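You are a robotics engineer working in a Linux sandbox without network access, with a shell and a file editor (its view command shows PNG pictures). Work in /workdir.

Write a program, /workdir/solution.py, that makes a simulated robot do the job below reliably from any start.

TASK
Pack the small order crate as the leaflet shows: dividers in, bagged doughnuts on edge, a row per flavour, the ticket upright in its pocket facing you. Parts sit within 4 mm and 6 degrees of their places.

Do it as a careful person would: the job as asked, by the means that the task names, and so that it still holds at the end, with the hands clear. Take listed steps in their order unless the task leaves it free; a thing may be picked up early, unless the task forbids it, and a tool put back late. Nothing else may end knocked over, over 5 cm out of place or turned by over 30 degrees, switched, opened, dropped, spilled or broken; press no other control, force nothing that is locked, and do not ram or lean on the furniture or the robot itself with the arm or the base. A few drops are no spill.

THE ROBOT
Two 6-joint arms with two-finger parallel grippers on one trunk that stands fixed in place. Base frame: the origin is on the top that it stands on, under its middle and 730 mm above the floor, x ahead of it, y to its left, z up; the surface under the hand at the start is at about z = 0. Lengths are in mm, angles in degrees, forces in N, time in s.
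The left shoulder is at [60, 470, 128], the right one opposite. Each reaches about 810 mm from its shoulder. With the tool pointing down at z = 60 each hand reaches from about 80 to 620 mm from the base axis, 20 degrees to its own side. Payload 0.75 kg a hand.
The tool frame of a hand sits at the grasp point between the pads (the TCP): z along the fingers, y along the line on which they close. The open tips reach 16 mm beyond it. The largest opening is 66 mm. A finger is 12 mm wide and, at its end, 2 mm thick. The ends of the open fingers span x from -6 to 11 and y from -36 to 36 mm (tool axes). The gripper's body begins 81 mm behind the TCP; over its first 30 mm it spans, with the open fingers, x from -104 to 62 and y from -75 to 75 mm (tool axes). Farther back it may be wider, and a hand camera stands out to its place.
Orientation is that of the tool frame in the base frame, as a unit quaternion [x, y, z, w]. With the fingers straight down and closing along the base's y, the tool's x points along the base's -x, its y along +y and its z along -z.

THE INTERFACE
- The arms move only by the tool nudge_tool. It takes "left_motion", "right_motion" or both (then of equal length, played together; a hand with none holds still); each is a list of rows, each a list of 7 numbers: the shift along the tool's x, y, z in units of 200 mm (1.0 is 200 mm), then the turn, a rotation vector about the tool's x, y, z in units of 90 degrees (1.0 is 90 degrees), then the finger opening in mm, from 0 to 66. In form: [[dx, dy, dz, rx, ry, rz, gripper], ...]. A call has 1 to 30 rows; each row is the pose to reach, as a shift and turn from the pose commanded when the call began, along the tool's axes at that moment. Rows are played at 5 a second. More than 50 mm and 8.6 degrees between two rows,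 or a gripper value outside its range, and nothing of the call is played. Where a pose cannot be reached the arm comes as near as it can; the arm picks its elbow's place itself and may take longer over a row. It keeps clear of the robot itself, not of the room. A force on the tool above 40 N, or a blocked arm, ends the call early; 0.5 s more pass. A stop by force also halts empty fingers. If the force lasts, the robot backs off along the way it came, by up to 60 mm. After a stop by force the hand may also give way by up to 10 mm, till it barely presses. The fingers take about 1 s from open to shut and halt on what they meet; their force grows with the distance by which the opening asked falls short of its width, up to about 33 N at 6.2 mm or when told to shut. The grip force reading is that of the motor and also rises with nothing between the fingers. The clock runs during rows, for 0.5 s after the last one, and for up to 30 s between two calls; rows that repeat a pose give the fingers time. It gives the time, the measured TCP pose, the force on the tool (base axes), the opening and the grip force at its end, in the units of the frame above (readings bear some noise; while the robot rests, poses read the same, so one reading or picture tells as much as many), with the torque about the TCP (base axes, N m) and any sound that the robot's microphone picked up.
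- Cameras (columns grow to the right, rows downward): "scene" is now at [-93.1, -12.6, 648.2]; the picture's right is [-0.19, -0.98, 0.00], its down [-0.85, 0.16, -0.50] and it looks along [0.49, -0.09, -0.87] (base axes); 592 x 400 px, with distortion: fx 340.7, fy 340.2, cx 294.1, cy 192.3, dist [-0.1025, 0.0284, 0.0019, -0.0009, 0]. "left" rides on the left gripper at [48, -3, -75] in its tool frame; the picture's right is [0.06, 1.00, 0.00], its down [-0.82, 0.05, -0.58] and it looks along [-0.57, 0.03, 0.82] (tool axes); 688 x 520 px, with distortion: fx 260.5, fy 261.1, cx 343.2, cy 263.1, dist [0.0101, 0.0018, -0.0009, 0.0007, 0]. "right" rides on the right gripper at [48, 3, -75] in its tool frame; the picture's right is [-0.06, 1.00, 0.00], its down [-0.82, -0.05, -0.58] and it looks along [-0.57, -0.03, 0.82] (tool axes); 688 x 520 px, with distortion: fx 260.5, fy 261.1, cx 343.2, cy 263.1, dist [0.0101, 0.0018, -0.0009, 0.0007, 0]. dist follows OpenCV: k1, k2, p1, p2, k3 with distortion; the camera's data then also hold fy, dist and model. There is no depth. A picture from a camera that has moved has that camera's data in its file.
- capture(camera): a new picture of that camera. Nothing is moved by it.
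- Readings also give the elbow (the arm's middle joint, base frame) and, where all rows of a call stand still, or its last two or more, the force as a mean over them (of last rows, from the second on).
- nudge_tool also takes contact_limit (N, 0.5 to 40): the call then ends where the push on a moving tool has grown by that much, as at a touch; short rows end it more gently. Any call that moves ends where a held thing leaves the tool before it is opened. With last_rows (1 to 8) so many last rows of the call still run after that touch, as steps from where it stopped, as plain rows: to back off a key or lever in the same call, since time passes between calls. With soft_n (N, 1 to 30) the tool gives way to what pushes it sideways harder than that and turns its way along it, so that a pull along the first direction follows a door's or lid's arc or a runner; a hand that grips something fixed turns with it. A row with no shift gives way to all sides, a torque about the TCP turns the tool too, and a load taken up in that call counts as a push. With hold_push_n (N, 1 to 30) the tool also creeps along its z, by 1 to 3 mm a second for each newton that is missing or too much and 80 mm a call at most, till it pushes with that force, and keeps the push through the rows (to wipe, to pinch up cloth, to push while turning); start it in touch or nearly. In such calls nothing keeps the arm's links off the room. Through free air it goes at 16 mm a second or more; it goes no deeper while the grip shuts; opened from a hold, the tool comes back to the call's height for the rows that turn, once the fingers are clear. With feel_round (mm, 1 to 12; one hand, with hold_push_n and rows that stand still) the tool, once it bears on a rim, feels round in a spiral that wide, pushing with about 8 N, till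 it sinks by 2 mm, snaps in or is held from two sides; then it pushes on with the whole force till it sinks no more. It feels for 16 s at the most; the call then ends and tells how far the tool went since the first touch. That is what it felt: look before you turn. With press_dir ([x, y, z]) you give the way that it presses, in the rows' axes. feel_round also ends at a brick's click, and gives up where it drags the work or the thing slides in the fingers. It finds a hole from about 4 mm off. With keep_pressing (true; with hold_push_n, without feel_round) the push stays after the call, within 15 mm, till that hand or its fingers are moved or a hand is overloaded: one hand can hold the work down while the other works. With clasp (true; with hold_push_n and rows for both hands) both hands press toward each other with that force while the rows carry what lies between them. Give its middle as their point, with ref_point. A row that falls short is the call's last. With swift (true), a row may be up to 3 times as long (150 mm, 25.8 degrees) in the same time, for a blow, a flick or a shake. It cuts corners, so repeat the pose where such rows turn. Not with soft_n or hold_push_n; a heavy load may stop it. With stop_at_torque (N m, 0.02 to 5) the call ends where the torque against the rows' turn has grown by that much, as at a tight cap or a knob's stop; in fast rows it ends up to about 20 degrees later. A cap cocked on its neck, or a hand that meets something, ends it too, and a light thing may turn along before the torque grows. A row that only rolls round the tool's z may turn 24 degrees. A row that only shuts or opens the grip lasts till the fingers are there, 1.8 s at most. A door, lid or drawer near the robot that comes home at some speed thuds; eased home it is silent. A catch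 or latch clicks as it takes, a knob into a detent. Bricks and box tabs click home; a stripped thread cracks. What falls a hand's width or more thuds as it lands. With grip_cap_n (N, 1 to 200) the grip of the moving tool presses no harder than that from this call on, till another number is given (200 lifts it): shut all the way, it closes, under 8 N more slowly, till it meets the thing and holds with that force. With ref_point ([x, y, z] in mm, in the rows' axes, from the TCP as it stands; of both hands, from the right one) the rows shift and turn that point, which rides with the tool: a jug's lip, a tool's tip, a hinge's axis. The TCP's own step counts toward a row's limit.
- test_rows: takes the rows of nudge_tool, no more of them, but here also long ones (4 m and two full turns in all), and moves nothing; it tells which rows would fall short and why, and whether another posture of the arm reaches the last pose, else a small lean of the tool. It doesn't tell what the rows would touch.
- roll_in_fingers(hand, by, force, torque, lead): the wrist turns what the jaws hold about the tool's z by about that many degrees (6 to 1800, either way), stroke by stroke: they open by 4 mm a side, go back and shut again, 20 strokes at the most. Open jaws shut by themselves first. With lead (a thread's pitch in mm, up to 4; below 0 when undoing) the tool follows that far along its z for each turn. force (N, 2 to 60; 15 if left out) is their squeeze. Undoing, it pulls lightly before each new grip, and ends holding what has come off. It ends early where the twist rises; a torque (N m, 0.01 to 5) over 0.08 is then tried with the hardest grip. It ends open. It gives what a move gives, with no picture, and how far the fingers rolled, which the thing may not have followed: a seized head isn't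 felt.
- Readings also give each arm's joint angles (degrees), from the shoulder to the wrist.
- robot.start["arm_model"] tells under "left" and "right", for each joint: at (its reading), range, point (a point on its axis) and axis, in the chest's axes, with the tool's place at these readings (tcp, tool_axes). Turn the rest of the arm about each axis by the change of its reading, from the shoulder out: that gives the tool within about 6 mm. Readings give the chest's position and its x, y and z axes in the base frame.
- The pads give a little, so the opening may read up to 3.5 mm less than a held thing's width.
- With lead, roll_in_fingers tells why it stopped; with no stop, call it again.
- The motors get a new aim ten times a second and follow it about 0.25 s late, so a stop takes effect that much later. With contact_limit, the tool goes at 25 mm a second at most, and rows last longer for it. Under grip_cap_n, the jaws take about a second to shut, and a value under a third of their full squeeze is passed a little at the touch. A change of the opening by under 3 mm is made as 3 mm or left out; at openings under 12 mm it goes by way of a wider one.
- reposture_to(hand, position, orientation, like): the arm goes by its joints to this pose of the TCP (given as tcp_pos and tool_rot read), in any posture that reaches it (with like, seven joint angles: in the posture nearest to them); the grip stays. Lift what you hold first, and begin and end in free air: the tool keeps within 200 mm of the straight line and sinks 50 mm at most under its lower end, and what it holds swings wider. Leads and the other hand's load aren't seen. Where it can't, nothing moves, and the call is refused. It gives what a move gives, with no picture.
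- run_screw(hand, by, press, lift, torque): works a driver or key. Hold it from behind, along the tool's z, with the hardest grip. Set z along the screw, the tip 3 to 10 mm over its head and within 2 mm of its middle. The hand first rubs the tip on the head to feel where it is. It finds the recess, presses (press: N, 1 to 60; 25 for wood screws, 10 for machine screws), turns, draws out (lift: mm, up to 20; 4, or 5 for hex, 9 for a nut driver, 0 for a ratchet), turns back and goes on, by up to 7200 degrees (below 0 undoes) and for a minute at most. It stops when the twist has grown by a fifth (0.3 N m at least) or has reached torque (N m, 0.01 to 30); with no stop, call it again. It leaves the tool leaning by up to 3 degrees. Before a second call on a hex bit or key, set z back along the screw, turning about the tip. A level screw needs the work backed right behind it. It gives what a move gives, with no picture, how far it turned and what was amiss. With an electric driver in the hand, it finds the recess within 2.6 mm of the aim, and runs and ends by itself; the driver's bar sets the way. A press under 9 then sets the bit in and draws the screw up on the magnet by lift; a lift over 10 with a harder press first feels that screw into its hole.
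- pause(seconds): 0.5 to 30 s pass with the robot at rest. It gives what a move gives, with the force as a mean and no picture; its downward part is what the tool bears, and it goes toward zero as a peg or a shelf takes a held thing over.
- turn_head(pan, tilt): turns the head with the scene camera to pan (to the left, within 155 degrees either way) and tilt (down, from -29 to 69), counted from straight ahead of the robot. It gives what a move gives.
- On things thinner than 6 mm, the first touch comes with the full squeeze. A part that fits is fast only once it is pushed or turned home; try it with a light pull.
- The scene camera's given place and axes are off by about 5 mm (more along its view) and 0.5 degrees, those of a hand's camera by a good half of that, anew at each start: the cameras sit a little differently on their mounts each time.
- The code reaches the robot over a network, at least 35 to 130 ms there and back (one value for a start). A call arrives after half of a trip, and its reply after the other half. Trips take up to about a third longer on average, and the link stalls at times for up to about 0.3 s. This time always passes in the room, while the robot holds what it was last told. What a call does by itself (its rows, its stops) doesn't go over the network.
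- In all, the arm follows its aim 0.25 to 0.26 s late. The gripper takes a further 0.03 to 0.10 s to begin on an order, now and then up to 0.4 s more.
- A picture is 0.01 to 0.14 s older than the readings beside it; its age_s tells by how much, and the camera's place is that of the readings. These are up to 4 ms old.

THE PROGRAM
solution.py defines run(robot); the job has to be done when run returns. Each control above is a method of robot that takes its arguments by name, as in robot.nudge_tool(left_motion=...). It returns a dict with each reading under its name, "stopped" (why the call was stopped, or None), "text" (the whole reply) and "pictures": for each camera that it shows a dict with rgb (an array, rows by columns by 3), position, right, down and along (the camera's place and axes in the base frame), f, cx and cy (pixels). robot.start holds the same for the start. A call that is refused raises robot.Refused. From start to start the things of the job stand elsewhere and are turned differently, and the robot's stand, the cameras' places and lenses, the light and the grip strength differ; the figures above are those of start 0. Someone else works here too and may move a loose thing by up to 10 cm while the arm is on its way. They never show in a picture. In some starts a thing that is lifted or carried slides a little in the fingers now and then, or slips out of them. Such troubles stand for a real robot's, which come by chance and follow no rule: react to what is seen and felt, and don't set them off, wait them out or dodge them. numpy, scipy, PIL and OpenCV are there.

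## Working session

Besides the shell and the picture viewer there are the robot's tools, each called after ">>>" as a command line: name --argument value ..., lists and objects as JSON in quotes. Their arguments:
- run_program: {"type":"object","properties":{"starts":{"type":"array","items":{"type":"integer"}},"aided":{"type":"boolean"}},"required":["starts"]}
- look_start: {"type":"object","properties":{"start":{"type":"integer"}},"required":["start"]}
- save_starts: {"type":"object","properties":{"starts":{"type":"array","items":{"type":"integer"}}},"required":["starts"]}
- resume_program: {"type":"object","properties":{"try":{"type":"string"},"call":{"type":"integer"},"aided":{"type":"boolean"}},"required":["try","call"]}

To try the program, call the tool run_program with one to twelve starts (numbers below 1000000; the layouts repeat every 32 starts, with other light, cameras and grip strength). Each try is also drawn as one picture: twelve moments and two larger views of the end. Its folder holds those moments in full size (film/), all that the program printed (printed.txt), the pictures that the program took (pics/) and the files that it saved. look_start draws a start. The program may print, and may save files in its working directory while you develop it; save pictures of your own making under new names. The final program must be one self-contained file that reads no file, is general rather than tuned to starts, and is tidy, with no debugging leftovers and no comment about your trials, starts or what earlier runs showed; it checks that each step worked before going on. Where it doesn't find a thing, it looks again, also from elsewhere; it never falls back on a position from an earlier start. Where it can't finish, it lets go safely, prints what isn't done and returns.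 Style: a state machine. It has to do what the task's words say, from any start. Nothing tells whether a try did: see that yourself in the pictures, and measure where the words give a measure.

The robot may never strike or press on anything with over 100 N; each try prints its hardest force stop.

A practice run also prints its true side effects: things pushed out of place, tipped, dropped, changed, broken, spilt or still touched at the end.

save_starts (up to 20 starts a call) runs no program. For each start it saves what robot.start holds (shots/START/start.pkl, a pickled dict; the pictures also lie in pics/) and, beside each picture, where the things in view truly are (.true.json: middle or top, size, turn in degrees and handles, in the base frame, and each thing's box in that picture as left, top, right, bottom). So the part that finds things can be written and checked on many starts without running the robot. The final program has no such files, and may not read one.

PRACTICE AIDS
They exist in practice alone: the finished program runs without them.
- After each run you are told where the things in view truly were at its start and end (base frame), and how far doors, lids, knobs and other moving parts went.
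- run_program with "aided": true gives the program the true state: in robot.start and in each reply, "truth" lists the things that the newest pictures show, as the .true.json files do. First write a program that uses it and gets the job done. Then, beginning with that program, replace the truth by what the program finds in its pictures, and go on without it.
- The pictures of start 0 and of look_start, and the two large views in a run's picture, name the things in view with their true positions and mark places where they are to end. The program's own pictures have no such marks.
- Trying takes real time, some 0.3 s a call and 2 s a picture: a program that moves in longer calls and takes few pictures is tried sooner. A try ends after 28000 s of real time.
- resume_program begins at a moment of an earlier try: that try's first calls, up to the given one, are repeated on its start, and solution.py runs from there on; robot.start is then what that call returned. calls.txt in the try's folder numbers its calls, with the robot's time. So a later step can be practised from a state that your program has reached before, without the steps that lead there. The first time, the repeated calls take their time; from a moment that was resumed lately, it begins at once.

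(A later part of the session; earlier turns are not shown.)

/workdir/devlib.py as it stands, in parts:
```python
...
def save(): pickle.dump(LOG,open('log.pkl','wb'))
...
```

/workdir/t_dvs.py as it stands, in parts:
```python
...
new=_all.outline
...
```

```bash
cd /workdir && ls && ls runs | tail -20 && wc -l parts/*.py && ls runs/061_start353 && head -c 5000 runs/061_start353/notes.txt
```

```text
__pycache__
_all.py
build.py
cal.pkl
campose.pkl
cfit.py
cfit2.py
cfit3.py
cfit4.py
dev.py
devlib.py
dn.pkl
e1.py
e2.py
e3.py
ex.pkl
fr.py
geo.py
kin.py
lay.py
mont.py
parts
parts_v1
parts_v2
parts_v3
parts_v4
parts_v5
parts_v6
parts_v7
parts_v8
parts_v9
pics
plotlay.py
poses0.pkl
poses1.pkl
poses2.pkl
rep.py
runs
shots
solution.py
start0
sub.py
t_51.py
t_acc.py
t_arm.py
t_blk.py
t_cal.py
t_cal2.py
t_cal3.py
t_calls.py
t_chg.py
t_crate.py
t_cs.py
t_div.py
t_dn0.py
t_dn1.py
t_dn2.py
t_dn3.py
t_dn4.py
t_dn5.py
t_dv0.py
t_dv2.py
t_dv3.py
t_dv4.py
t_dv5.py
t_dv6.py
t_dvm.py
t_dvs.py
t_ekf.py
t_ex.py
t_fing.py
t_fr.py
t_glob.py
t_gr.py
t_h.py
t_h2.py
t_hc.py
t_hc2.py
t_hd.py
t_held.py
t_heldstat.py
t_insp.py
t_lane.py
t_lean.py
t_log.py
t_lost.py
t_mov.py
t_mov2.py
t_n.py
t_near.py
t_o.py
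t_pics.py
t_plan.py
t_plan2.py
t_plan3.py
t_plan4.py
t_probe.py
t_reg.py
t_rep.py
t_right.py
t_room.py
t_sc.py
t_sc.sh
t_sc2.py
t_scene.py
t_scene2.py
t_sco.py
t_seat.py
t_self.py
t_shown.py
t_slide.py
t_slips.py
t_sw.py
t_tilt.py
t_tilt2.py
t_tilt3.py
t_tk.py
t_tk2.py
t_tk3.py
t_tk4.py
t_top.py
t_tq.py
t_tr.py
t_tr2.py
t_turn.py
t_wall.py
t_wall2.py
t_wall3.py
t_wide.py
t_wide2.py
t_worlds.py
t_z.py
topv.py
tri.py
world.pkl
worlds
x_arm.py
x_card.py
x_cards.py
x_crate.py
x_dev.py
x_drop.py
x_drop1.py
x_flat.py
x_flat_pinch.py
x_foot.py
x_head.py
x_knock.py
x_lane.py
x_probe.py
x_rim.py
x_scoop.py
x_self.py
x_ticket.py
x_top.py
x_wall.py
zoom.py
059_start330
059_start341
059_start343
059_start346
060_start143
060_start185
060_start330
060_start341
061_start352
061_start353
061_start354
061_start357
061_start358
061_start359
061_start360
061_start363
061_start365
061_start366
061_start369
061_start370
   102 parts/p1_geometry.py
   109 parts/p2_kinematics.py
   249 parts/p3_vision.py
   163 parts/p4_shapes.py
   220 parts/p5_search.py
   513 parts/p6_plan.py
   191 parts/p7_arm.py
   751 parts/p8_job.py
  2298 total
calls.txt
film
film.png
log.pkl
notes.txt
pics
printed.txt
solution.py
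[11] crate scene 0.48 [ 0.   0.1  2.4  0.  -0.1  0.1]
[13] fingers 0.85
[13] crate left 0.72 [-20.   -6.8   4.2  -2.1   3.9   0.6]
[15] fingers 0.87
[15] crate left 0.78 [ 0.7  0.2 -0.1 -0.   0.1 -0.1]
[17] fingers 0.89
[17] crate left 0.78 [ 0.2 -1.2  1.1 -0.3  0.1  0.1]
[21] fingers 0.88
[21] crate right 0.73 [-4.4  7.1  2.8  1.2  0.4  2. ]
[23] fingers 0.88
[23] crate right 0.70 [-0.3  0.6  0.5  0.2  0.1 -0.1]
[25] fingers 0.83
[25] crate right 0.77 [ 1.2  0.9  0.3  0.2 -0.2  0.3]
[25] pocket -4.985035
[25] map suspects [array([ 292.2, -385.8]), array([234.9, 399.8]), array([181.7, 529.8]), array([524.9, -94.9]), array([519.3, 114.8])] trays [array([ 298.6, -268.1]), array([279.2, 226.8])] 
      strawberry [456.1 364.3] true-err [2.2 1.1 0.  2.7] tilt 0 
      strawberry [ 300.4 -228.2] true-err [ 0.  -2.5  0.  -0.7] tilt 0 
      strawberry [ 62.6 319.1] true-err [-0.9 -0.5  0.  -2.1] tilt 0 
      chocolate [  97.2 -138.5] true-err [ 2.  -1.6  0.  -0.1] tilt 0 
      chocolate [ 51.7 187.6] true-err [0.9 0.  0.  2.6] tilt 0 
      chocolate [422.  290.4] true-err [ 0.7 -2.5  0.   5.5] tilt 0 
      pineapple [ 414.3 -209.9] true-err [4.7 3.  0.  4.9] tilt 0 
      pineapple [  55.  -290.5] true-err [ 2.9 -1.5  0.   3.4] tilt 0 
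      pineapple [278.1 267.5] true-err [-1.5 -0.1  0.  -1.6] tilt 0 
      blueberry [ 351.6 -317.1] true-err [-502.1  -73.6    0.    -3.1] tilt 0 
      blueberry [280.5 185.5] true-err [ 0.5 -2.5  0.   0.1] tilt 0 
      divider [ 314.1 -452.3] true-err [-1.4  5.9  0.  -0.6] tilt 0 
      divider [ 311.  -412.4] true-err [-1.5  5.8  0.  -0.6] tilt 0 
      ticket [256.7 420.2] true-err [-0.6  1.6  0.   1.7] tilt 0
[25] plan crate [220.3  21.9] left lean 0 True grasp rest 1 cost 0.1 [270. -20.] true-err [ 0.6 -1.4  0.  -0.1] tilt 0
[29] crate left 0.83 [-0.7 -0.4  0.5  0.1  0.  -0. ]
[32] crate left 0.86 [ 0.5  0.3  0.3  0.1 -0.  -0.1]
[37] grasp 2.7
  reply nudge_tool {'stopped in row 10 (left hand)': 'the held thing left the tool; the commanded pose is now the measured one'}
[39] TROUBLE grasp: the left arm was stopped (stopped: stopped in row 10 (left hand): the held thing left the tool; the commanded pose is now the measured one)
[50] crate scene 0.30 [ 0.7 -0.3  0.2 -0.   0.   0.1]
[52] fingers 0.85
[52] crate left 0.30 [ 3.8 -1.8 -0.3 -0.1 -0.1  0.1]
[54] fingers 0.89
[54] crate left 0.26 [-0.1 -3.2  0.2 -0.1 -0.   0.1]
[56] fingers 0.89
[56] crate left 0.30 [ 1.  -1.5 -0.2 -0.1 -0.   0.2]
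[58] fingers 0.89
[58] crate left 0.21 [ 2.8 -0.7 -0.1 -0.  -0.   0.1]
[60] fingers 0.77
[60] crate left 0.28 [ 3.8 -3.  -0.2 -0.1 -0.1  0.2]
[60] TROUBLE calibrate: the left camera does not make out the crate
[67] crate scene 0.29 [-0.8 -0.1  0.1 -0.   0.  -0.1]
[69] fingers 0.85
[69] crate left 0.30 [ 3.9 -2.  -0.3 -0.1 -0.1  0.3]
[71] fingers 0.90
[71] crate left 0.26 [ 0.4 -3.8  0.2 -0.1 -0.   0.2]
[73] fingers 0.90
[73] crate left 0.30 [ 1.5 -2.3  0.  -0.1 -0.   0.3]
[75] fingers 0.90
[75] crate left 0.20 [ 3.3 -0.9 -0.2 -0.  -0.1  0.2]
[77] fingers 0.77
[77] crate left 0.27 [ 3.6 -2.5 -0.2 -0.1 -0.   0.2]
[77] TROUBLE calibrate: the left camera does not make out the crate
[122] crate scene 0.30 [ 0.4 -0.   0.   0.   0.  -0. ]
[126] fingers 0.85
[126] crate left 0.29 [ 3.7 -2.  -0.3 -0.1 -0.1  0.1]
[128] fingers 0.91
[128] crate left 0.26 [-0.1 -3.8  0.3 -0.1 -0.   0. ]
[130] fingers 0.90
[130] crate left 0.30 [ 0.9 -2.4 -0.2 -0.1 -0.   0.1]
[132] fingers 0.89
[132] crate left 0.21 [ 1.3 -1.3 -0.1 -0.  -0.   0.1]
[134] fingers 0.77
[134] crate left 0.28 [ 1.2 -3.7 -0.4 -0.1 -0.   0.2]
[134] TROUBLE calibrate: the left camera does not make out the crate
[179] crate scene 0.29 [-0.1 -0.1  0.  -0.   0.  -0.1]
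[183] fingers 0.85
[183] crate left 0.29 [ 3.2 -1.8 -0.3 -0.1 -0.1  0.2]
[185] fingers 0.92
[185] crate left 0.26 [ 3.1 -3.9  0.3 -0.  -0.   0.1]
[187] fingers 0.91
[187] crate left 0.30 [ 1.1 -1.9 -0.1 -0.1 -0.   0.3]
[189] fingers 0.89
[189] crate left 0.20 [ 3.3 -1.3 -0.2 -0.  -0.1  0.1]
[191] fingers 0.76
[191] crate left 0.27 [ 2.5 -2.6 -0.2 -0.1 -0.   0.1]
[191] TROUBLE calibrate: the left camera does not make out the crate
[236] crate scene 0.29 [ 0.2 -0.4  0.   0.   0.   0.1]
[240] fingers 0.85
[240] crate left 0.28 [ 2.8 -1.4 -0.3 -0.1 -0.1 -0. ]
[242] fingers 0.91
[242] crate left 0.27 [ 3.  -3.6  0.2 -0.1 -0.1 -0.1]
[244] fingers 0.91
[244] crate left 0.30 [ 0.1 -1.6 -0.2 -0.1 -0.   0.1]
[246] fingers 0.88
[246] crate left 0.21 [ 1.9 -0.9 -0.2 -0.  -0.  -0. ]
[248] fingers 0.77
[248] crate left 0.28 [ 2.7 -2.8 -0.3 -0.1 -0.   0.3]
[248] TROUBLE calibrate: the left camera does not make out the crate
[293] crate scene 0.29 [ 0.9 -0.1 -0.1  0.   0.  -0. ]
[297] fingers 0.85
[297] crate left 0.28 [ 2.7 -1.7 -0.3 -0.  -0.1  0.1]
[299] fingers 0.90
[299] crate left 0.27 [ 2.4 -3.8  0.2 -0.1 -0.  -0. ]
[301] fingers 0.91
[301] crate left 0.30 [ 0.3 -2.2 -0.4 -0.1 -0.   0.1]
[303] fingers 0.88
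[303] crate left 0.21 [ 2.9 -1.4 -0.1 -0.  -0.  -0. ]
[305] fingers 0.78
[305] crat
```

View /workdir/runs/061_start353/film.png

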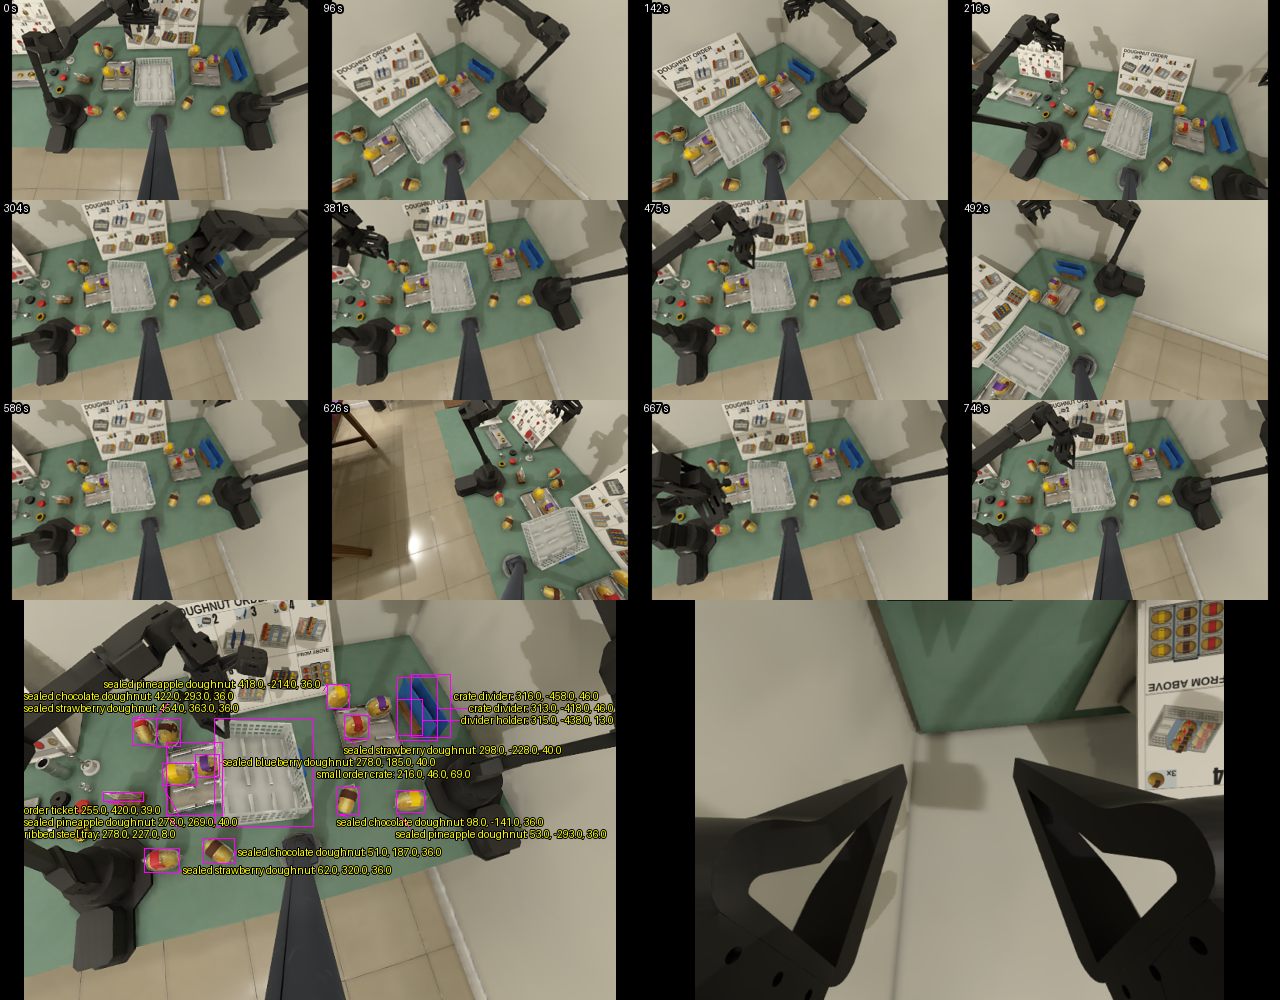

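```bash
cd /workdir && ls runs/061_start353/pics | grep png | head -40; sed -n 25,50p runs/061_start353/calls.txt | cut -c1-220
```

```text
000_left.png
000_right.png
000_scene.png
009_scene.png
011_scene.png
013_scene.png
016_left.png
018_left.png
021_left.png
027_right.png
030_right.png
033_right.png
039_left.png
042_left.png
060_scene.png
062_scene.png
064_scene.png
067_left.png
069_left.png
072_left.png
074_left.png
076_left.png
080_scene.png
082_scene.png
084_scene.png
086_left.png
089_left.png
091_left.png
093_left.png
096_left.png
099_scene.png
101_scene.png
103_scene.png
105_scene.png
107_scene.png
109_scene.png
111_scene.png
113_left.png
115_left.png
119_left.png
25 58.9 s capture
26 95.5 s nudge_tool
27 97.1 s nudge_tool
28 103.8 s nudge_tool
29 103.8 s capture
30 104.2 s test_rows
31 106.6 s nudge_tool
32 106.7 s capture
33 108.5 s nudge_tool
34 110.1 s nudge_tool
35 113.1 s nudge_tool
36 113.9 s nudge_tool
37 115.3 s nudge_tool
38 117.5 s nudge_tool
39 120.0 s nudge_tool
40 120.8 s reposture_to
41 121.6 s nudge_tool
42 128.2 s pause
43 129.6 s nudge_tool
44 136.2 s nudge_tool
45 137.8 s turn_head
46 137.9 s capture
47 139.5 s turn_head
48 139.6 s capture
49 141.7 s turn_head
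50 141.8 s capture
```

```bash
cd /workdir && python -c "
from PIL import Image
R='runs/061_start353/pics/'
n=['064_scene.png','067_left.png','072_left.png','076_left.png']
W=Image.new('RGB',(1376,1040))
for i,f in enumerate(n):
    im=Image.open(R+f).convert('RGB')
    W.paste(im,((i%2)*688,(i//2)*520))
W.save('pics/a.png')"; cat parts/p8_job.py
```

```text
# ---------------------------------------------------------------------------- the job

TUCKED = np.array([-10.0, 90, 0, 100])
HEAD_TURNS = (((0, 60), (42, 58), (-42, 58)), ((15, 50), (70, 62), (-70, 62), (-15, 68)))
DITHER = ((0, 0), (0, 1.2), (0, -1.2), (1.2, 0), (-1.2, 0), (0, 2.4), (0, -2.4))
PATIENCE = 14       # troubles in a row before the job is given up
FAINT = 0.12        # a held part that shows less well is not where it is thought to be
MOST_PLANS = 100
MOST_SEATINGS = 4   # of one place
SLANTS = {"divider": (0, 3, -3), "ticket": (0, 4, -4, 8, -8, 12, -12)}
PLAY = (4, 6, 7)    # how far a part may have slid in the fingers: along, down and round
CARD_PLAY = {"divider": (6, 1.5, 2), "ticket": (2, 2, 0.4)}    # in fingers that have just shut


class Job:
    """The states of the job. Each is a method that returns the name of the next."""

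    def __init__(self, robot):
        self.robot = robot
        self.balances = {camera: Balance() for camera in ("scene", *SIDES)}
        first = {side: View(side, robot.start["pictures"][side], self.balances[side]) for side in SIDES}
        self.calibration = Calibration({side: inv(reading_of(robot.start, side)) @ first[side].stated for side in SIDES})
        self.arms = {side: Arm(robot, side, self.calibration) for side in SIDES}
        self.views, self.clutter, self.calibrated, self.disturbed = [], None, False, False
        self.crate = Part(KINDS["crate"], None)
        self.parts, self.trays, self.holders = [], [], {}
        self.suspects, self.cleared, self.traces = [], [], []
        self.packed, self.askew, self.seatings, self.failures = [], set(), Counter(), []
        self.plan, self.grip, self.held_shape, self.seat = NO_PLAN, None, None, None
        self.plans = self.troubles = self.misses = 0

    # ------------------------------------------------------------------ what is known

    @property
    def arm(self):
        return self.arms[self.plan.side]

    @property
    def load(self):
        return NO_LOAD if self.grip is None else load_of(self.plan.part.kind, self.grip)

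    def things(self, without=None):
        """The kind and the pose of the crate and of each part, loose or packed."""
        loose = [(part.kind, part.pose) for part in [self.crate] + self.parts if part is not without and part.pose is not None]
        return loose + [(place.kind, self.crate.pose @ place.pose) for place in self.packed]

    def doughnuts(self):
        return [pose for kind, pose in self.things() if kind.name in FLAVOURS]

    def bodies(self, without=None):
        pieces = [(piece, pose) for kind, pose in self.things(without) for piece in kind.pieces]
        return pieces + [(TRAY, tray) for tray in self.trays] + list(self.holders.values())

    def planner(self, without=None):
        if without is None and self.grip is not None:
            without = self.plan.part
        return Planner(self.calibration, Room(self.clutter, self.bodies(without)), self.failures)

    def open_places(self):
        """The empty places of the first step of the leaflet that has any."""
        steps = ([place for place in step if place not in self.packed] for step in STEPS)
        return next((places for places in steps if places), [])

    def wanted(self, name):
        return sum(place.kind.name == name for place in PLACES if place not in self.packed)

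    def lacking(self, name):
        """How many more parts of a kind are wanted than are known."""
        return self.wanted(name) - sum(part.kind.name == name for part in self.parts)

    def missing(self):
        return [name for name in FLAVOURS if self.lacking(name) > 0]

    def over_crate(self, pose):
        return covers(box(125, 107, 0, 73), self.crate.pose, pose)

    def strays(self):
        """What is loose in the crate: the topmost first, and what leans before what it leans on."""
        parts = [part for part in self.parts if self.over_crate(part.pose) and self.wanted(part.kind.name)]
        return sorted(parts, key=lambda part: -part.pose[2, 3] - 20 * part.fallen)

    def free_places(self, part):
        """The empty places for a part; a doughnut keeps away from where another is loose."""
        others = [other for other in self.strays() if other is not part and part.kind.name in FLAVOURS]
        return [place for place in places_of(part.kind) if place not in self.packed
                and all(gap(other.pose, self.crate.pose @ place.pose) > 45 + 70 * other.fallen for other in others)]

    def holding(self):
        kind = self.plan.part.kind
        return kind.width / 2 - 0.7 < self.arm.width < kind.width + (6 if self.plan.hold.square else 25)

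    def may_retry(self):
        """Whether to try the place again with the same grip; each miss pushes a doughnut up in the fingers."""
        return self.misses < (3 if self.plan.part.kind.name in FLAVOURS else len(DITHER))

    def distrust_hold(self, cost):
        self.failures.append((self.plan.side, self.plan.part.pose @ self.plan.hold.tool, cost))

    def lose_track(self, *poses):
        """Forgets the doughnut of the plan, which is to be sought about these poses."""
        self.parts.remove(self.plan.part)
        self.traces = [pose[:3, 3] for pose in poses]
        self.suspects, self.cleared = self.traces[:], []
        self.disturbed |= any(gap(pose, self.crate.pose) < 170 for pose in poses)

    def unpack(self, place, pose):
        self.packed.remove(place)
        self.parts.append(Part(place.kind, pose))

    # ------------------------------------------------------------------ seeing

    def look(self, camera):
        view = View(camera, self.robot.capture(camera=camera)["pictures"][camera], self.balances[camera])
        if self.grip is not None and camera == self.plan.side and self.plan.part.kind.name in FLAVOURS:
            bag = view.pixels(apply(inv(self.grip @ self.calibration.mount(camera)), 1.15 * BUN))
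            view.maps["hand"] = np.maximum(view["robot"], filled(view.rgb.shape[:2], bag))
        return self.calibration.correct(view)

    def see_fingers(self, view, opening):
        """Learns from the fingers how the camera sits on the hand."""
        expected = self.calibration.expect(lambda: inv(self.calibration.mount(view.camera)), spread(0.1, 0.1, 0.1, 0.02, 0.02, 0.02))
        found = fit(view, finger_shape(opening), *expected[:2])
        note(self, "fingers", view, found)
        if found.share > 0.4:
            self.calibration.learn(expected, found)

    def see_crate(self, view, least, rounds=3):
        """Learns from the crate; gives its pose as this view has it, or None if it does not show."""
        def model():
            return inv(self.calibration.camera(view)) @ self.calibration.crate()

        lever = carry(inv(model()))
        expected = self.calibration.expect(model, lever @ Calibration.UNMODELLED @ lever.T)
        dividers = [place.pose for place in STEPS[0] if place in self.packed and place is not self.plan.place]
        found = fit(view, divided(crate_shape, dividers), *expected[:2], divided(crate_outline, dividers), rounds)
        note(self, "crate", view, found, expected[0])
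        if found.share < least:
            return None
        self.calibration.learn(expected, found)
        self.crate.pose = self.calibration.crate()
        return self.calibration.correct(view).pose @ found.pose

    def follow_crate(self, view, least=0.38):
        """The pose of the crate, which may have been nudged, in a view of a hand."""
        for sigma, sigma_yaw, rounds, share in ((1.5, 0.6, 3, 0.55), (8, 4, 9, least)):
            self.calibration.loosen_crate(sigma, sigma_yaw)
            crate = self.see_crate(view, share, rounds)
            if crate is not None:
                return crate
        raise Trouble("the crate is not where it was")

    def follow_part(self, part, sigma, sigma_yaw, must_show=True):
        """Corrects, with the working hand's camera, the pose of a loose part."""
        view = self.look(self.plan.side)
        if part is self.crate:
            self.follow_crate(view, 0.33)
            return
        if part.fallen:
            hide_behind(view, self.bodies(part), part.pose[:3, 3])
        look, along = part.kind.loose_look, 4 if part.kind.name == "divider" else 1
        if self.over_crate(part.pose):
            look, along = part.kind.packed_look, 0.5 if part.kind.name == "divider" else 1
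        found = recognise(view, look, part.pose, on_table(sigma, sigma_yaw, along=along), 3)
        note(self, "part", view, found, part.pose)
        if found.score > (0.15 if part.fallen else 0.22):
            part.pose = found.pose
        elif must_show:
            raise Trouble(f"the {part.kind.name} is not where it was")

    def follow_grip(self, view, play=PLAY):
        """Corrects how the part sits in the fingers; tells how well it shows."""
        kind, mount = self.plan.part.kind, self.calibration.mount(view.camera)
        if not self.holding():
            raise Trouble(f"the {kind.name} has left the fingers")
        guess, pinch = inv(self.grip @ mount), self.grip @ frame(PINCH)

        def fitted(swung, along, down, swing):
            doubt = carry(pinch) @ spread(along, 0.2, down, 0.3, swing, 0.3) @ carry(pinch).T
            found = fit(view, self.held_shape, guess @ pinch @ turn(1, swung) @ inv(pinch), doubt, rounds=3)
            return found._replace(score=found.score - (swung / swing) ** 2 / 2)

        still = fitted(0, 0.7, 0.7, 0.4)
        slid = max((fitted(swung, *play) for swung in ((0,) if still.share > 0.2 else (0, -20, 20))), key=lambda f: f.score)
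        moved_by = norm(apply(inv(guess) @ slid.pose, kind.body) - kind.body, axis=1).mean()
        best = slid if slid.score > still.score + 5 else still
        found = best if moved_by > 1.7 + kind.width / 40 else still
        note(self, "held", view, found, guess, still, slid)
        if found.share > 0.2:
            self.grip = inv(mount @ found.pose)
        return best.share

    def see_swing(self, seat):
        """Holds the ticket over the doughnuts, where the head sees how it has swung; tells whether it did.

        The hand's camera has the ticket edge-on and cannot tell a swing from a shift.
        """
        arm = self.arm
        self.go_to(arm.side, self.above(self.crate.pose @ shift(y=-120) @ seat @ self.grip, 65))
        self.robot.turn_head(pan=float(np.arctan2(arm.tool[1, 3], arm.tool[0, 3]) / RAD), tilt=55)
        view = self.look("scene")
        guess, pinch = arm.tool @ inv(self.grip), self.grip @ frame(PINCH)
        doubt = carry(pinch) @ spread(4, 1, 6, 0.5, 5, 0.5) @ carry(pinch).T
        fits = [locate(view, ticket_shape, guess @ pinch @ turn(1, swung) @ inv(pinch), doubt, rounds=1) for swung in range(-30, 31, 10)]
        found = max(fits, key=lambda f: f.score)
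        note(self, "shown", view, found, guess, arm.tool)
        swung = between(guess @ pinch, found.pose @ pinch)[4]
        if found.share > 0.5 and abs(swung) > 2.5:
            self.grip = pinch @ turn(1, -swung) @ inv(pinch) @ self.grip
        return found.share > 0.5

    def has_entered(self, depth):
        """Whether both ends of the held part are that deep in their place; one may have caught on the rim and swung."""
        place, kind = self.plan.place, self.plan.part.kind
        shows = self.follow_grip(self.look(self.plan.side)) > FAINT
        feet = apply(place.pose @ inv(self.seat) @ self.arm.tool @ inv(self.grip), kind.body[kind.body[:, 2] < 0])[:, 2]
        note(self, "feet", None, feet[::2] - place.mouth)
        return shows and feet.max() < place.mouth - depth and (kind.name in FLAVOURS or np.ptp(feet) < kind.body[-1, 0] / 5)

    def verify(self, views, places):
        """Counts a part as loose again if it does not sit in its place, going by the view that shows it best."""
        crates, empty = [self.follow_crate(view) for view in views], []
        for place in places:
            seats = [crate @ place.pose for crate in crates]
            fits = [recognise(view, place.kind.packed_look, seat, on_table(3, 4), 3) for view, seat in zip(views, seats)]
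            best = np.argmax([found.score for found in fits])
            miss, raised = inv(seats[best]) @ fits[best].pose, None
            if len(views) > 1:
                sights = [(view, inv(view.pose) @ seat) for view, seat in zip(views, seats)]
                raised = on_rim(sights) if place.kind.name == "divider" else None
                miss = misfit(sights, place.kind, miss) if raised is None else raised
                note(self, "misfit", None, change_of(miss))
            note(self, "check", views[best], fits[best], seats[best], place)
            if fits[best].score < 0.08 and raised is None:
                empty.append(place)
            elif not off_seat(place.kind, change_of(miss)):
                self.askew.discard(place)
            elif self.seatings[place] < MOST_SEATINGS:
                self.unpack(place, seats[best] @ miss)
            else:
                self.askew.add(place)
        if empty:
            self.packed = [place for place in self.packed if place not in empty]
            self.traces, self.cleared, self.disturbed = [(self.crate.pose @ place.pose)[:3, 3] for place in empty], [], True
            raise Trouble(f"{empty[0].name} is not in its place")

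    def look_around(self, thoroughly):
        """Takes new views of the table: with the head, and if need be with the hands too."""
        self.views = []
        for pan, tilt in HEAD_TURNS[0] + HEAD_TURNS[1] * thoroughly:
            self.robot.turn_head(pan=pan, tilt=tilt)
            self.views.append(self.look("scene"))
        if self.clutter is None:
            self.clutter = clutter_of(self.views, [])
        for side, waist, roll in product(SIDES * thoroughly, (0, 45, 90), (0, 160)):
            joints = np.r_[waist * -np.sign(SHOULDERS[side][1]), TUCKED, roll]
            if self.grip is None and self.planner().strain(side, joints) < 3:
                self.go(side, joints)
                self.views.append(self.look(side))

    def spot_crate(self):
        """Finds the crate anew in the views."""
        before = self.crate.pose
        for view in self.views:
            pose = find_crate(view)
            if pose is not None:
                flipped = before is not None and abs(wrap(yaw_of(pose) - yaw_of(before))) > 90
                self.calibration.set_crate(pose @ turn(2, 180 * flipped), 12, 1.5)
                if self.see_crate(view, 0.25) is not None:
                    return
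        raise Trouble("the crate is not in sight")

    def spot(self, count, apart, avoid, finder, *arguments):
        """The poses, `apart` from each other and from those to `avoid`, of what a finder finds in the views.

        The head's views come first; those of the hands only make up the count.
        """
        poses = []
        for from_head in (True, False):
            if from_head or len(poses) < count:
                fits = [found for view in self.views if (view.camera == "scene") == from_head for found in finder(view, *arguments)]
< truncated lines 281-461 >
....righting(part, crate) for part in parts if part.fallen)
        standing_parts = [part for part in parts if not part.fallen]
        if plan.cost > 4 * RELAY_COST and standing_parts:
            move = self.planner().next_move(standing_parts, places, crate)
            if move.cost > 6 * RELAY_COST and kind.name in FLAVOURS:
                move = cheapest([move, *(self.planner(part).freeing(part) for part in standing_parts)])
            return move if move.cost < max(plan.cost, HOPELESS) else plan
        return plan

    def choose_in_crate(self, part):
        """Deals with a part that is loose in the crate; doughnuts that hem a fallen one in are taken out first."""
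        def hems_in(pose):
            return (abs((pose - part.pose)[:3, 3] @ crate[:3, :3]) < (35, 85, 45)).all()

        crate, planner, places = self.crate.pose, self.planner(part), self.free_places(part)
        if not part.fallen:
            return planner.next_move([part], places, crate) if places else planner.clearing(part, crate)
        plans = [planner.righting(part, crate)]
        if plans[0].cost > 5 * RELAY_COST:
            for place in self.packed[:]:
                if place.kind.name in FLAVOURS and hems_in(crate @ place.pose):
                    self.unpack(place, crate @ place.pose)
            plans += [self.planner(other).clearing(other, crate) for other in self.parts if not other.fallen and hems_in(other.pose)]
        return cheapest(plans)

    def choose_for_held(self):
        """Packs what is in the hand if it can; else a doughnut goes to a stop, and a card back to where it stood."""
        planner, held = self.planner(), self.plan._replace(cost=0, hold=self.plan.hold._replace(tool=self.grip, held=self.grip))
        plan = cheapest(planner.packing([held], place, self.crate.pose) for place in self.free_places(held.part))
        if plan.cost < HOPELESS and held.hold.square and self.may_retry():
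            self.plan = plan._replace(hold=self.plan.hold)
            return "align"
        if self.plan.place:
            self.distrust_hold(4)
            self.plan = self.plan._replace(goal=held.part.pose, place=None)
        if held.part.kind.name in FLAVOURS:
            stop = planner.relay([held], places_of(held.part.kind)[0], self.crate.pose)
            self.plan = self.plan._replace(goal=stop.goal if stop.cost < HOPELESS else self.plan.goal)
        return "set_down"

    def examine(self):
        """Looks closely, from three sides, where a missing doughnut is suspected."""
        near = np.r_[self.suspects.pop(0)[:2], 50]
        self.cleared.append(near)
        side = min(SIDES, key=lambda side: abs(norm((near - SHOULDERS[side])[:2]) - 340))
        self.arms[side].opening = 66
        views = [self.view_of(side, near, 170, tilt, lean, (0, 30, -30)[self.troubles % 3]) for tilt, lean in ((25, 15), (0, -15), (-25, 15))]
        fits = {flavour: find_fallen(views, flavour, near, self.doughnuts()) for flavour in self.missing()}
        flavour = max(fits, key=lambda name: fits[name].score)
        note(self, "examine", None, (views, flavour, near, self.doughnuts(), fits[flavour]))
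        if fits[flavour].score > 0.2:
            self.parts.append(Part(KINDS[flavour], settled(fits[flavour].pose)))
        return "choose"

    def approach(self):
        """Looks at the part from above; plans anew if it is not as it was thought to be."""
        part, hold = self.plan.part, self.plan.hold
        before = part.pose
        self.arm.opening = part.kind.opening
        high = self.calibration.joints(self.plan.side, self.above(part.pose @ hold.tool @ shift(z=-50), rise_of(part.kind, part.pose) - 40))
        if self.planner().cut_off(self.plan.side, high):
            self.distrust_hold(HOPELESS)
            return "choose"
        self.go(self.plan.side, high)
        self.follow_part(part, 7, 10)
        if gap(before, part.pose) > 15 or norm(between(before, part.pose)[3:]) > 12:
            return "choose"
        if not self.arm.allows([shift(z=height) @ part.pose @ hold.tool for height in (50, 25, -2)]):
            self.distrust_hold(HOPELESS)
            return "choose"
        return hold.state

    def grasp(self):
        part, hold, arm = self.plan.part, self.plan.hold, self.arm
        tips = apply(part.pose @ hold.tool, [(PINCH[0], side * (part.kind.opening / 2 + 6), -4) for side in (-1, 1)])
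        up = unit(Z - part.pose[2, 1] * part.pose[:3, 1])
        if self.planner(part).room.clearance(np.c_[tips, (6, 6)]) < 6:
            arm.opening = min(part.kind.opening, part.kind.width + 8)
        arm.glide(frame(25 * up) @ part.pose @ hold.tool @ shift(z=-25), 12)
        self.follow_part(part, 2, 3, must_show=not part.fallen)
        arm.settle(frame((30 + 10 * (part is self.crate)) * up) @ part.pose @ hold.tool)
        if not arm.lower(part.pose @ hold.tool, 3):
            raise Trouble(f"the fingers landed on the {part.kind.name}")
        arm.rest()
        arm.grip(0, part.kind.force)
        note(self, "grasp", None, arm.width)
        if not self.holding():
            raise Trouble(f"the fingers missed the {part.kind.name}")
        self.grip = hold.tool @ moved(between(part.pose @ hold.tool, arm.tool) * ([1, 0, 1, 0, 1, 0] if hold.square else 1))
        self.held_shape = part.kind.held_shape
        if part.kind.name in FLAVOURS and hold.square:
            view = self.look(arm.side)
            note(self, "reference", view, None, inv(self.grip @ self.calibration.mount(arm.side)))
            self.held_shape = tailored(view, self.held_shape, inv(self.grip @ self.calibration.mount(arm.side)))
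        elif part.kind.name in CARD_PLAY and self.follow_grip(self.look(arm.side), CARD_PLAY[part.kind.name]) < 0.3:
            self.grip = None
            raise Trouble(f"the {part.kind.name} does not sit in the fingers as it should")
        self.withdraw(rise_of(part.kind, part.pose))
        return "align" if self.plan.place else "set_down"

    def scoop(self):
        """Tips a flat doughnut up: one finger presses on its far half and goes on, till the other has it from below."""
        part, hold, arm = self.plan.part, self.plan.hold, self.arm
        arm.opening = OPENINGS[hold.state]
        arm.glide(shift(z=35) @ part.pose @ hold.tool, 12)
        self.follow_part(part, 2, 3, must_show=False)
        self.distrust_hold(1)
        start = part.pose @ hold.tool
        arm.settle(start)
        arm.stroke(stroke_of(part, hold), 4, 4)
        note(self, "stroke", None, change_of(inv(start) @ arm.tool))
        lifted = shift(z=25) @ arm.tool
        for _ in range(2):
            with suppress(Stopped):    # the doughnut may turn in the fingers, which feels like losing it
                arm.grip(0, 6)
                note(self, "scoop", None, arm.width)
                arm.glide(lifted, 3, free=False)
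        if self.holding():
            self.grip = scooped(hold, arm.width)
        else:
            arm.grip(66)
            self.lose_track(part.pose)
        self.withdraw(rise_of(part.kind, part.pose) - 25)
        return "choose"

    def drag(self):
        """Slides a doughnut along with the fingertips."""
        part, hold, arm = self.plan.part, self.plan.hold, self.arm
        arm.opening = OPENINGS[hold.state]
        arm.glide(shift(z=35) @ part.pose @ hold.tool, 12)
        self.distrust_hold(2)
        arm.settle(part.pose @ hold.tool)
        arm.stroke((self.plan.goal - part.pose)[:3, 3], 5)
        arm.rest()
        self.withdraw(rise_of(part.kind, part.pose))
        self.lose_track(self.plan.goal)
        return "choose"

    def set_down(self):
        part, goal, arm = self.plan.part, self.plan.goal, self.arm
        self.go_to(arm.side, self.above(goal @ self.grip, rise_of(part.kind, goal)))
        if not self.holding():
            raise Trouble(f"the {part.kind.name} has left the fingers")
        if self.plan.hold.state == "scoop":
            self.grip = scooped(self.plan.hold, arm.width)
        elif part is not self.crate and self.plan.hold.square:
            self.follow_grip(self.look(arm.side))
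        note(self, "carried", None, None)
        if part.kind.name in CARD_PLAY:
            self.find_slot(goal)
        else:
            arm.glide(shift(z=25) @ goal @ self.grip, 10)
            arm.lower(shift(z=-1) @ goal @ self.grip, 4)
        arm.rest()
        righted, part.pose = part.fallen, levelled(arm.tool @ inv(self.grip), goal)
        arm.grip(66 if righted else part.kind.opening)
        self.grip = None
        self.withdraw(rise_of(part.kind, goal), unit(Z - righted * arm.tool[:3, 2]))
        if righted:
            self.lose_track(part.pose)
        if part is self.crate:
            self.calibration.set_crate(part.pose, 5, 3)
            self.follow_crate(self.view_crate(arm.side))
        return "choose"

    def align(self):
        """Brings the part over its place, and sees how the two lie to each other; a card may have to go in aslant."""
        place, arm, kind = self.plan.place, self.arm, self.plan.part.kind
        seat = min((place.pose @ side for side in kind.turns), key=lambda pose: abs(between(self.plan.goal, self.crate.pose @ pose)[5]))
        play = (*PLAY[:2], 1.5) if kind.name == "ticket" and self.see_swing(seat) else PLAY
        tools = [shift(z=rise_of(kind, seat)) @ self.crate.pose @ step @ seat @ self.grip for step in (place.aside, SAME)]
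        easy = [tool for tool in tools if self.planner().strain_at(arm.side, tool, self.load) < 5]
        self.go_to(arm.side, easy[0] if easy else self.above(tools[1], 0))
        view = self.look(arm.side)
        seat = self.follow_crate(view) @ seat
        if self.follow_grip(view, play) > FAINT or not self.misses:
            for slant in SLANTS.get(kind.name, (0,)):
                self.seat = seat @ aslant(kind, slant)
                if arm.allows([shift(z=height) @ self.seat @ self.grip for height in (50, 25, -2)]):
                    note(self, "slant", None, slant)
                    return "insert"
            self.distrust_hold(HOPELESS)
        self.misses = len(DITHER)
        return "choose"

    def insert(self):
        place, arm, kind = self.plan.place, self.arm, self.plan.part.kind
        depth = place.mouth - place.pose[2, 3] - kind.body[:, 2].min()
        seat = self.seat @ shift(*DITHER[self.misses])

        def tool(height):
            return shift(z=height) @ seat @ self.grip

        self.hover(shift(z=depth + 7) @ seat)
        entered = arm.lower(tool(depth - 12), 5) and self.has_entered(5)
        note(self, "entered", None, entered)
        seated = entered and (arm.lower(tool(0), 1.5) or arm.tool[2, 3] - tool(0)[2, 3] < 4)
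        note(self, "seated", None, seated)
        arm.rest()
        if entered and not seated and kind.name in CARD_PLAY:    # wedged askew, it drops in once it is let go
            seated = self.has_entered(depth / 4)
        if not self.holding():
            raise Trouble(f"the {kind.name} has left the fingers")
        if not seated:
            self.disturbed |= kind.name in FLAVOURS
            arm.glide(tool(depth + 20), 5, free=False)
            self.misses += 1
            return "align" if self.may_retry() else "choose"
        return "release"

    def release(self):
        """Lets go; the part counts as packed unless the check says otherwise."""
        self.arm.grip(max(self.plan.part.kind.width + 6, 14))
        self.parts.remove(self.plan.part)
        self.packed.append(self.plan.place)
        self.seatings[self.plan.place] += 1
        self.grip = None
        self.withdraw(75)
        return "check"

    def check(self):
        """Looks at what has just been packed; at a divider also from one side, to see that it is level."""
        side, place = self.plan.side, self.plan.place
        views = [self.look(side)]
        if place.kind.name == "divider":
            views.append(self.view_of(side, (self.crate.pose @ place.pose)[:3, 3], 190, 0, 10, 0))
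        self.verify(views, [place])
        self.troubles = 0
        return "choose"

    def inspect(self):
        """Looks over all that is packed: at the end, and when something may have hit it."""
        side = self.nearest_first()[0]
        self.arms[side].opening, self.disturbed = 66, False
        self.verify([self.view_crate(side, tilt, roll) for tilt, roll in ((10, 35), (-10, -35))], self.packed[:])
        return "choose" if self.open_places() else "finish"

    def recover(self):
        """Frees the working hand from whatever it is among. A card that is lost over its place may have dropped into it."""
        if self.plan.side:
            arm, part, place = self.arm, self.plan.part, self.plan.place
            arm.rest()
            arm.pause(6)    # a light grip is slow to shut on nothing
            traces = [part.pose]
            if self.grip is None:
                self.distrust_hold(4)
            elif not self.holding():
                if place and part.kind.name in CARD_PLAY and gap(arm.tool @ inv(self.grip), self.crate.pose @ place.pose) < 10:
                    return "release"
                self.grip, traces = None, [arm.tool, part.pose]
            elif not place:
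                self.failures.append((arm.side, self.plan.goal @ self.grip, 4))
            if self.grip is None and part in self.parts and part.kind.name in FLAVOURS:
                self.lose_track(*traces)
            if self.grip is None and arm.opening == 0:
                arm.grip(part.kind.opening)
            self.calibrated &= part is not self.crate or self.grip is not None    # it may have come down any way round
            if arm.tool[2, 3] < 150:
                self.withdraw(max(170 - arm.tool[2, 3], 40))
            if self.grip is None:
                self.plan = NO_PLAN
        return "survey" if self.troubles <= PATIENCE else "give_up"

    def give_up(self):
        """Puts back what is in the hand."""
        if self.grip is not None:
            if self.plan.place:
                self.plan = self.plan._replace(goal=self.plan.part.pose, place=None)
            self.set_down()
        return "finish"

    def finish(self):
        if self.clutter is not None:
            self.go(SIDES[0], HOME)
        return "report"

    def report(self):
        missing = [place.name for place in PLACES if place not in self.packed or place in self.askew]
        print(f"Not done: {', '.join(missing)}." if missing else "The crate is packed.")


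def run(robot):
    job, state = Job(robot), "start"
    while state:
        try:
            state = getattr(job, state)()
        except (Trouble, robot.Refused) as trouble:
            note(job, "TROUBLE", None, f"{state}: {trouble}")
            print(f"Trouble in the state {state}: {trouble}.")
            job.troubles += 1
            state = "recover" if job.troubles <= PATIENCE + 3 else "report"
```

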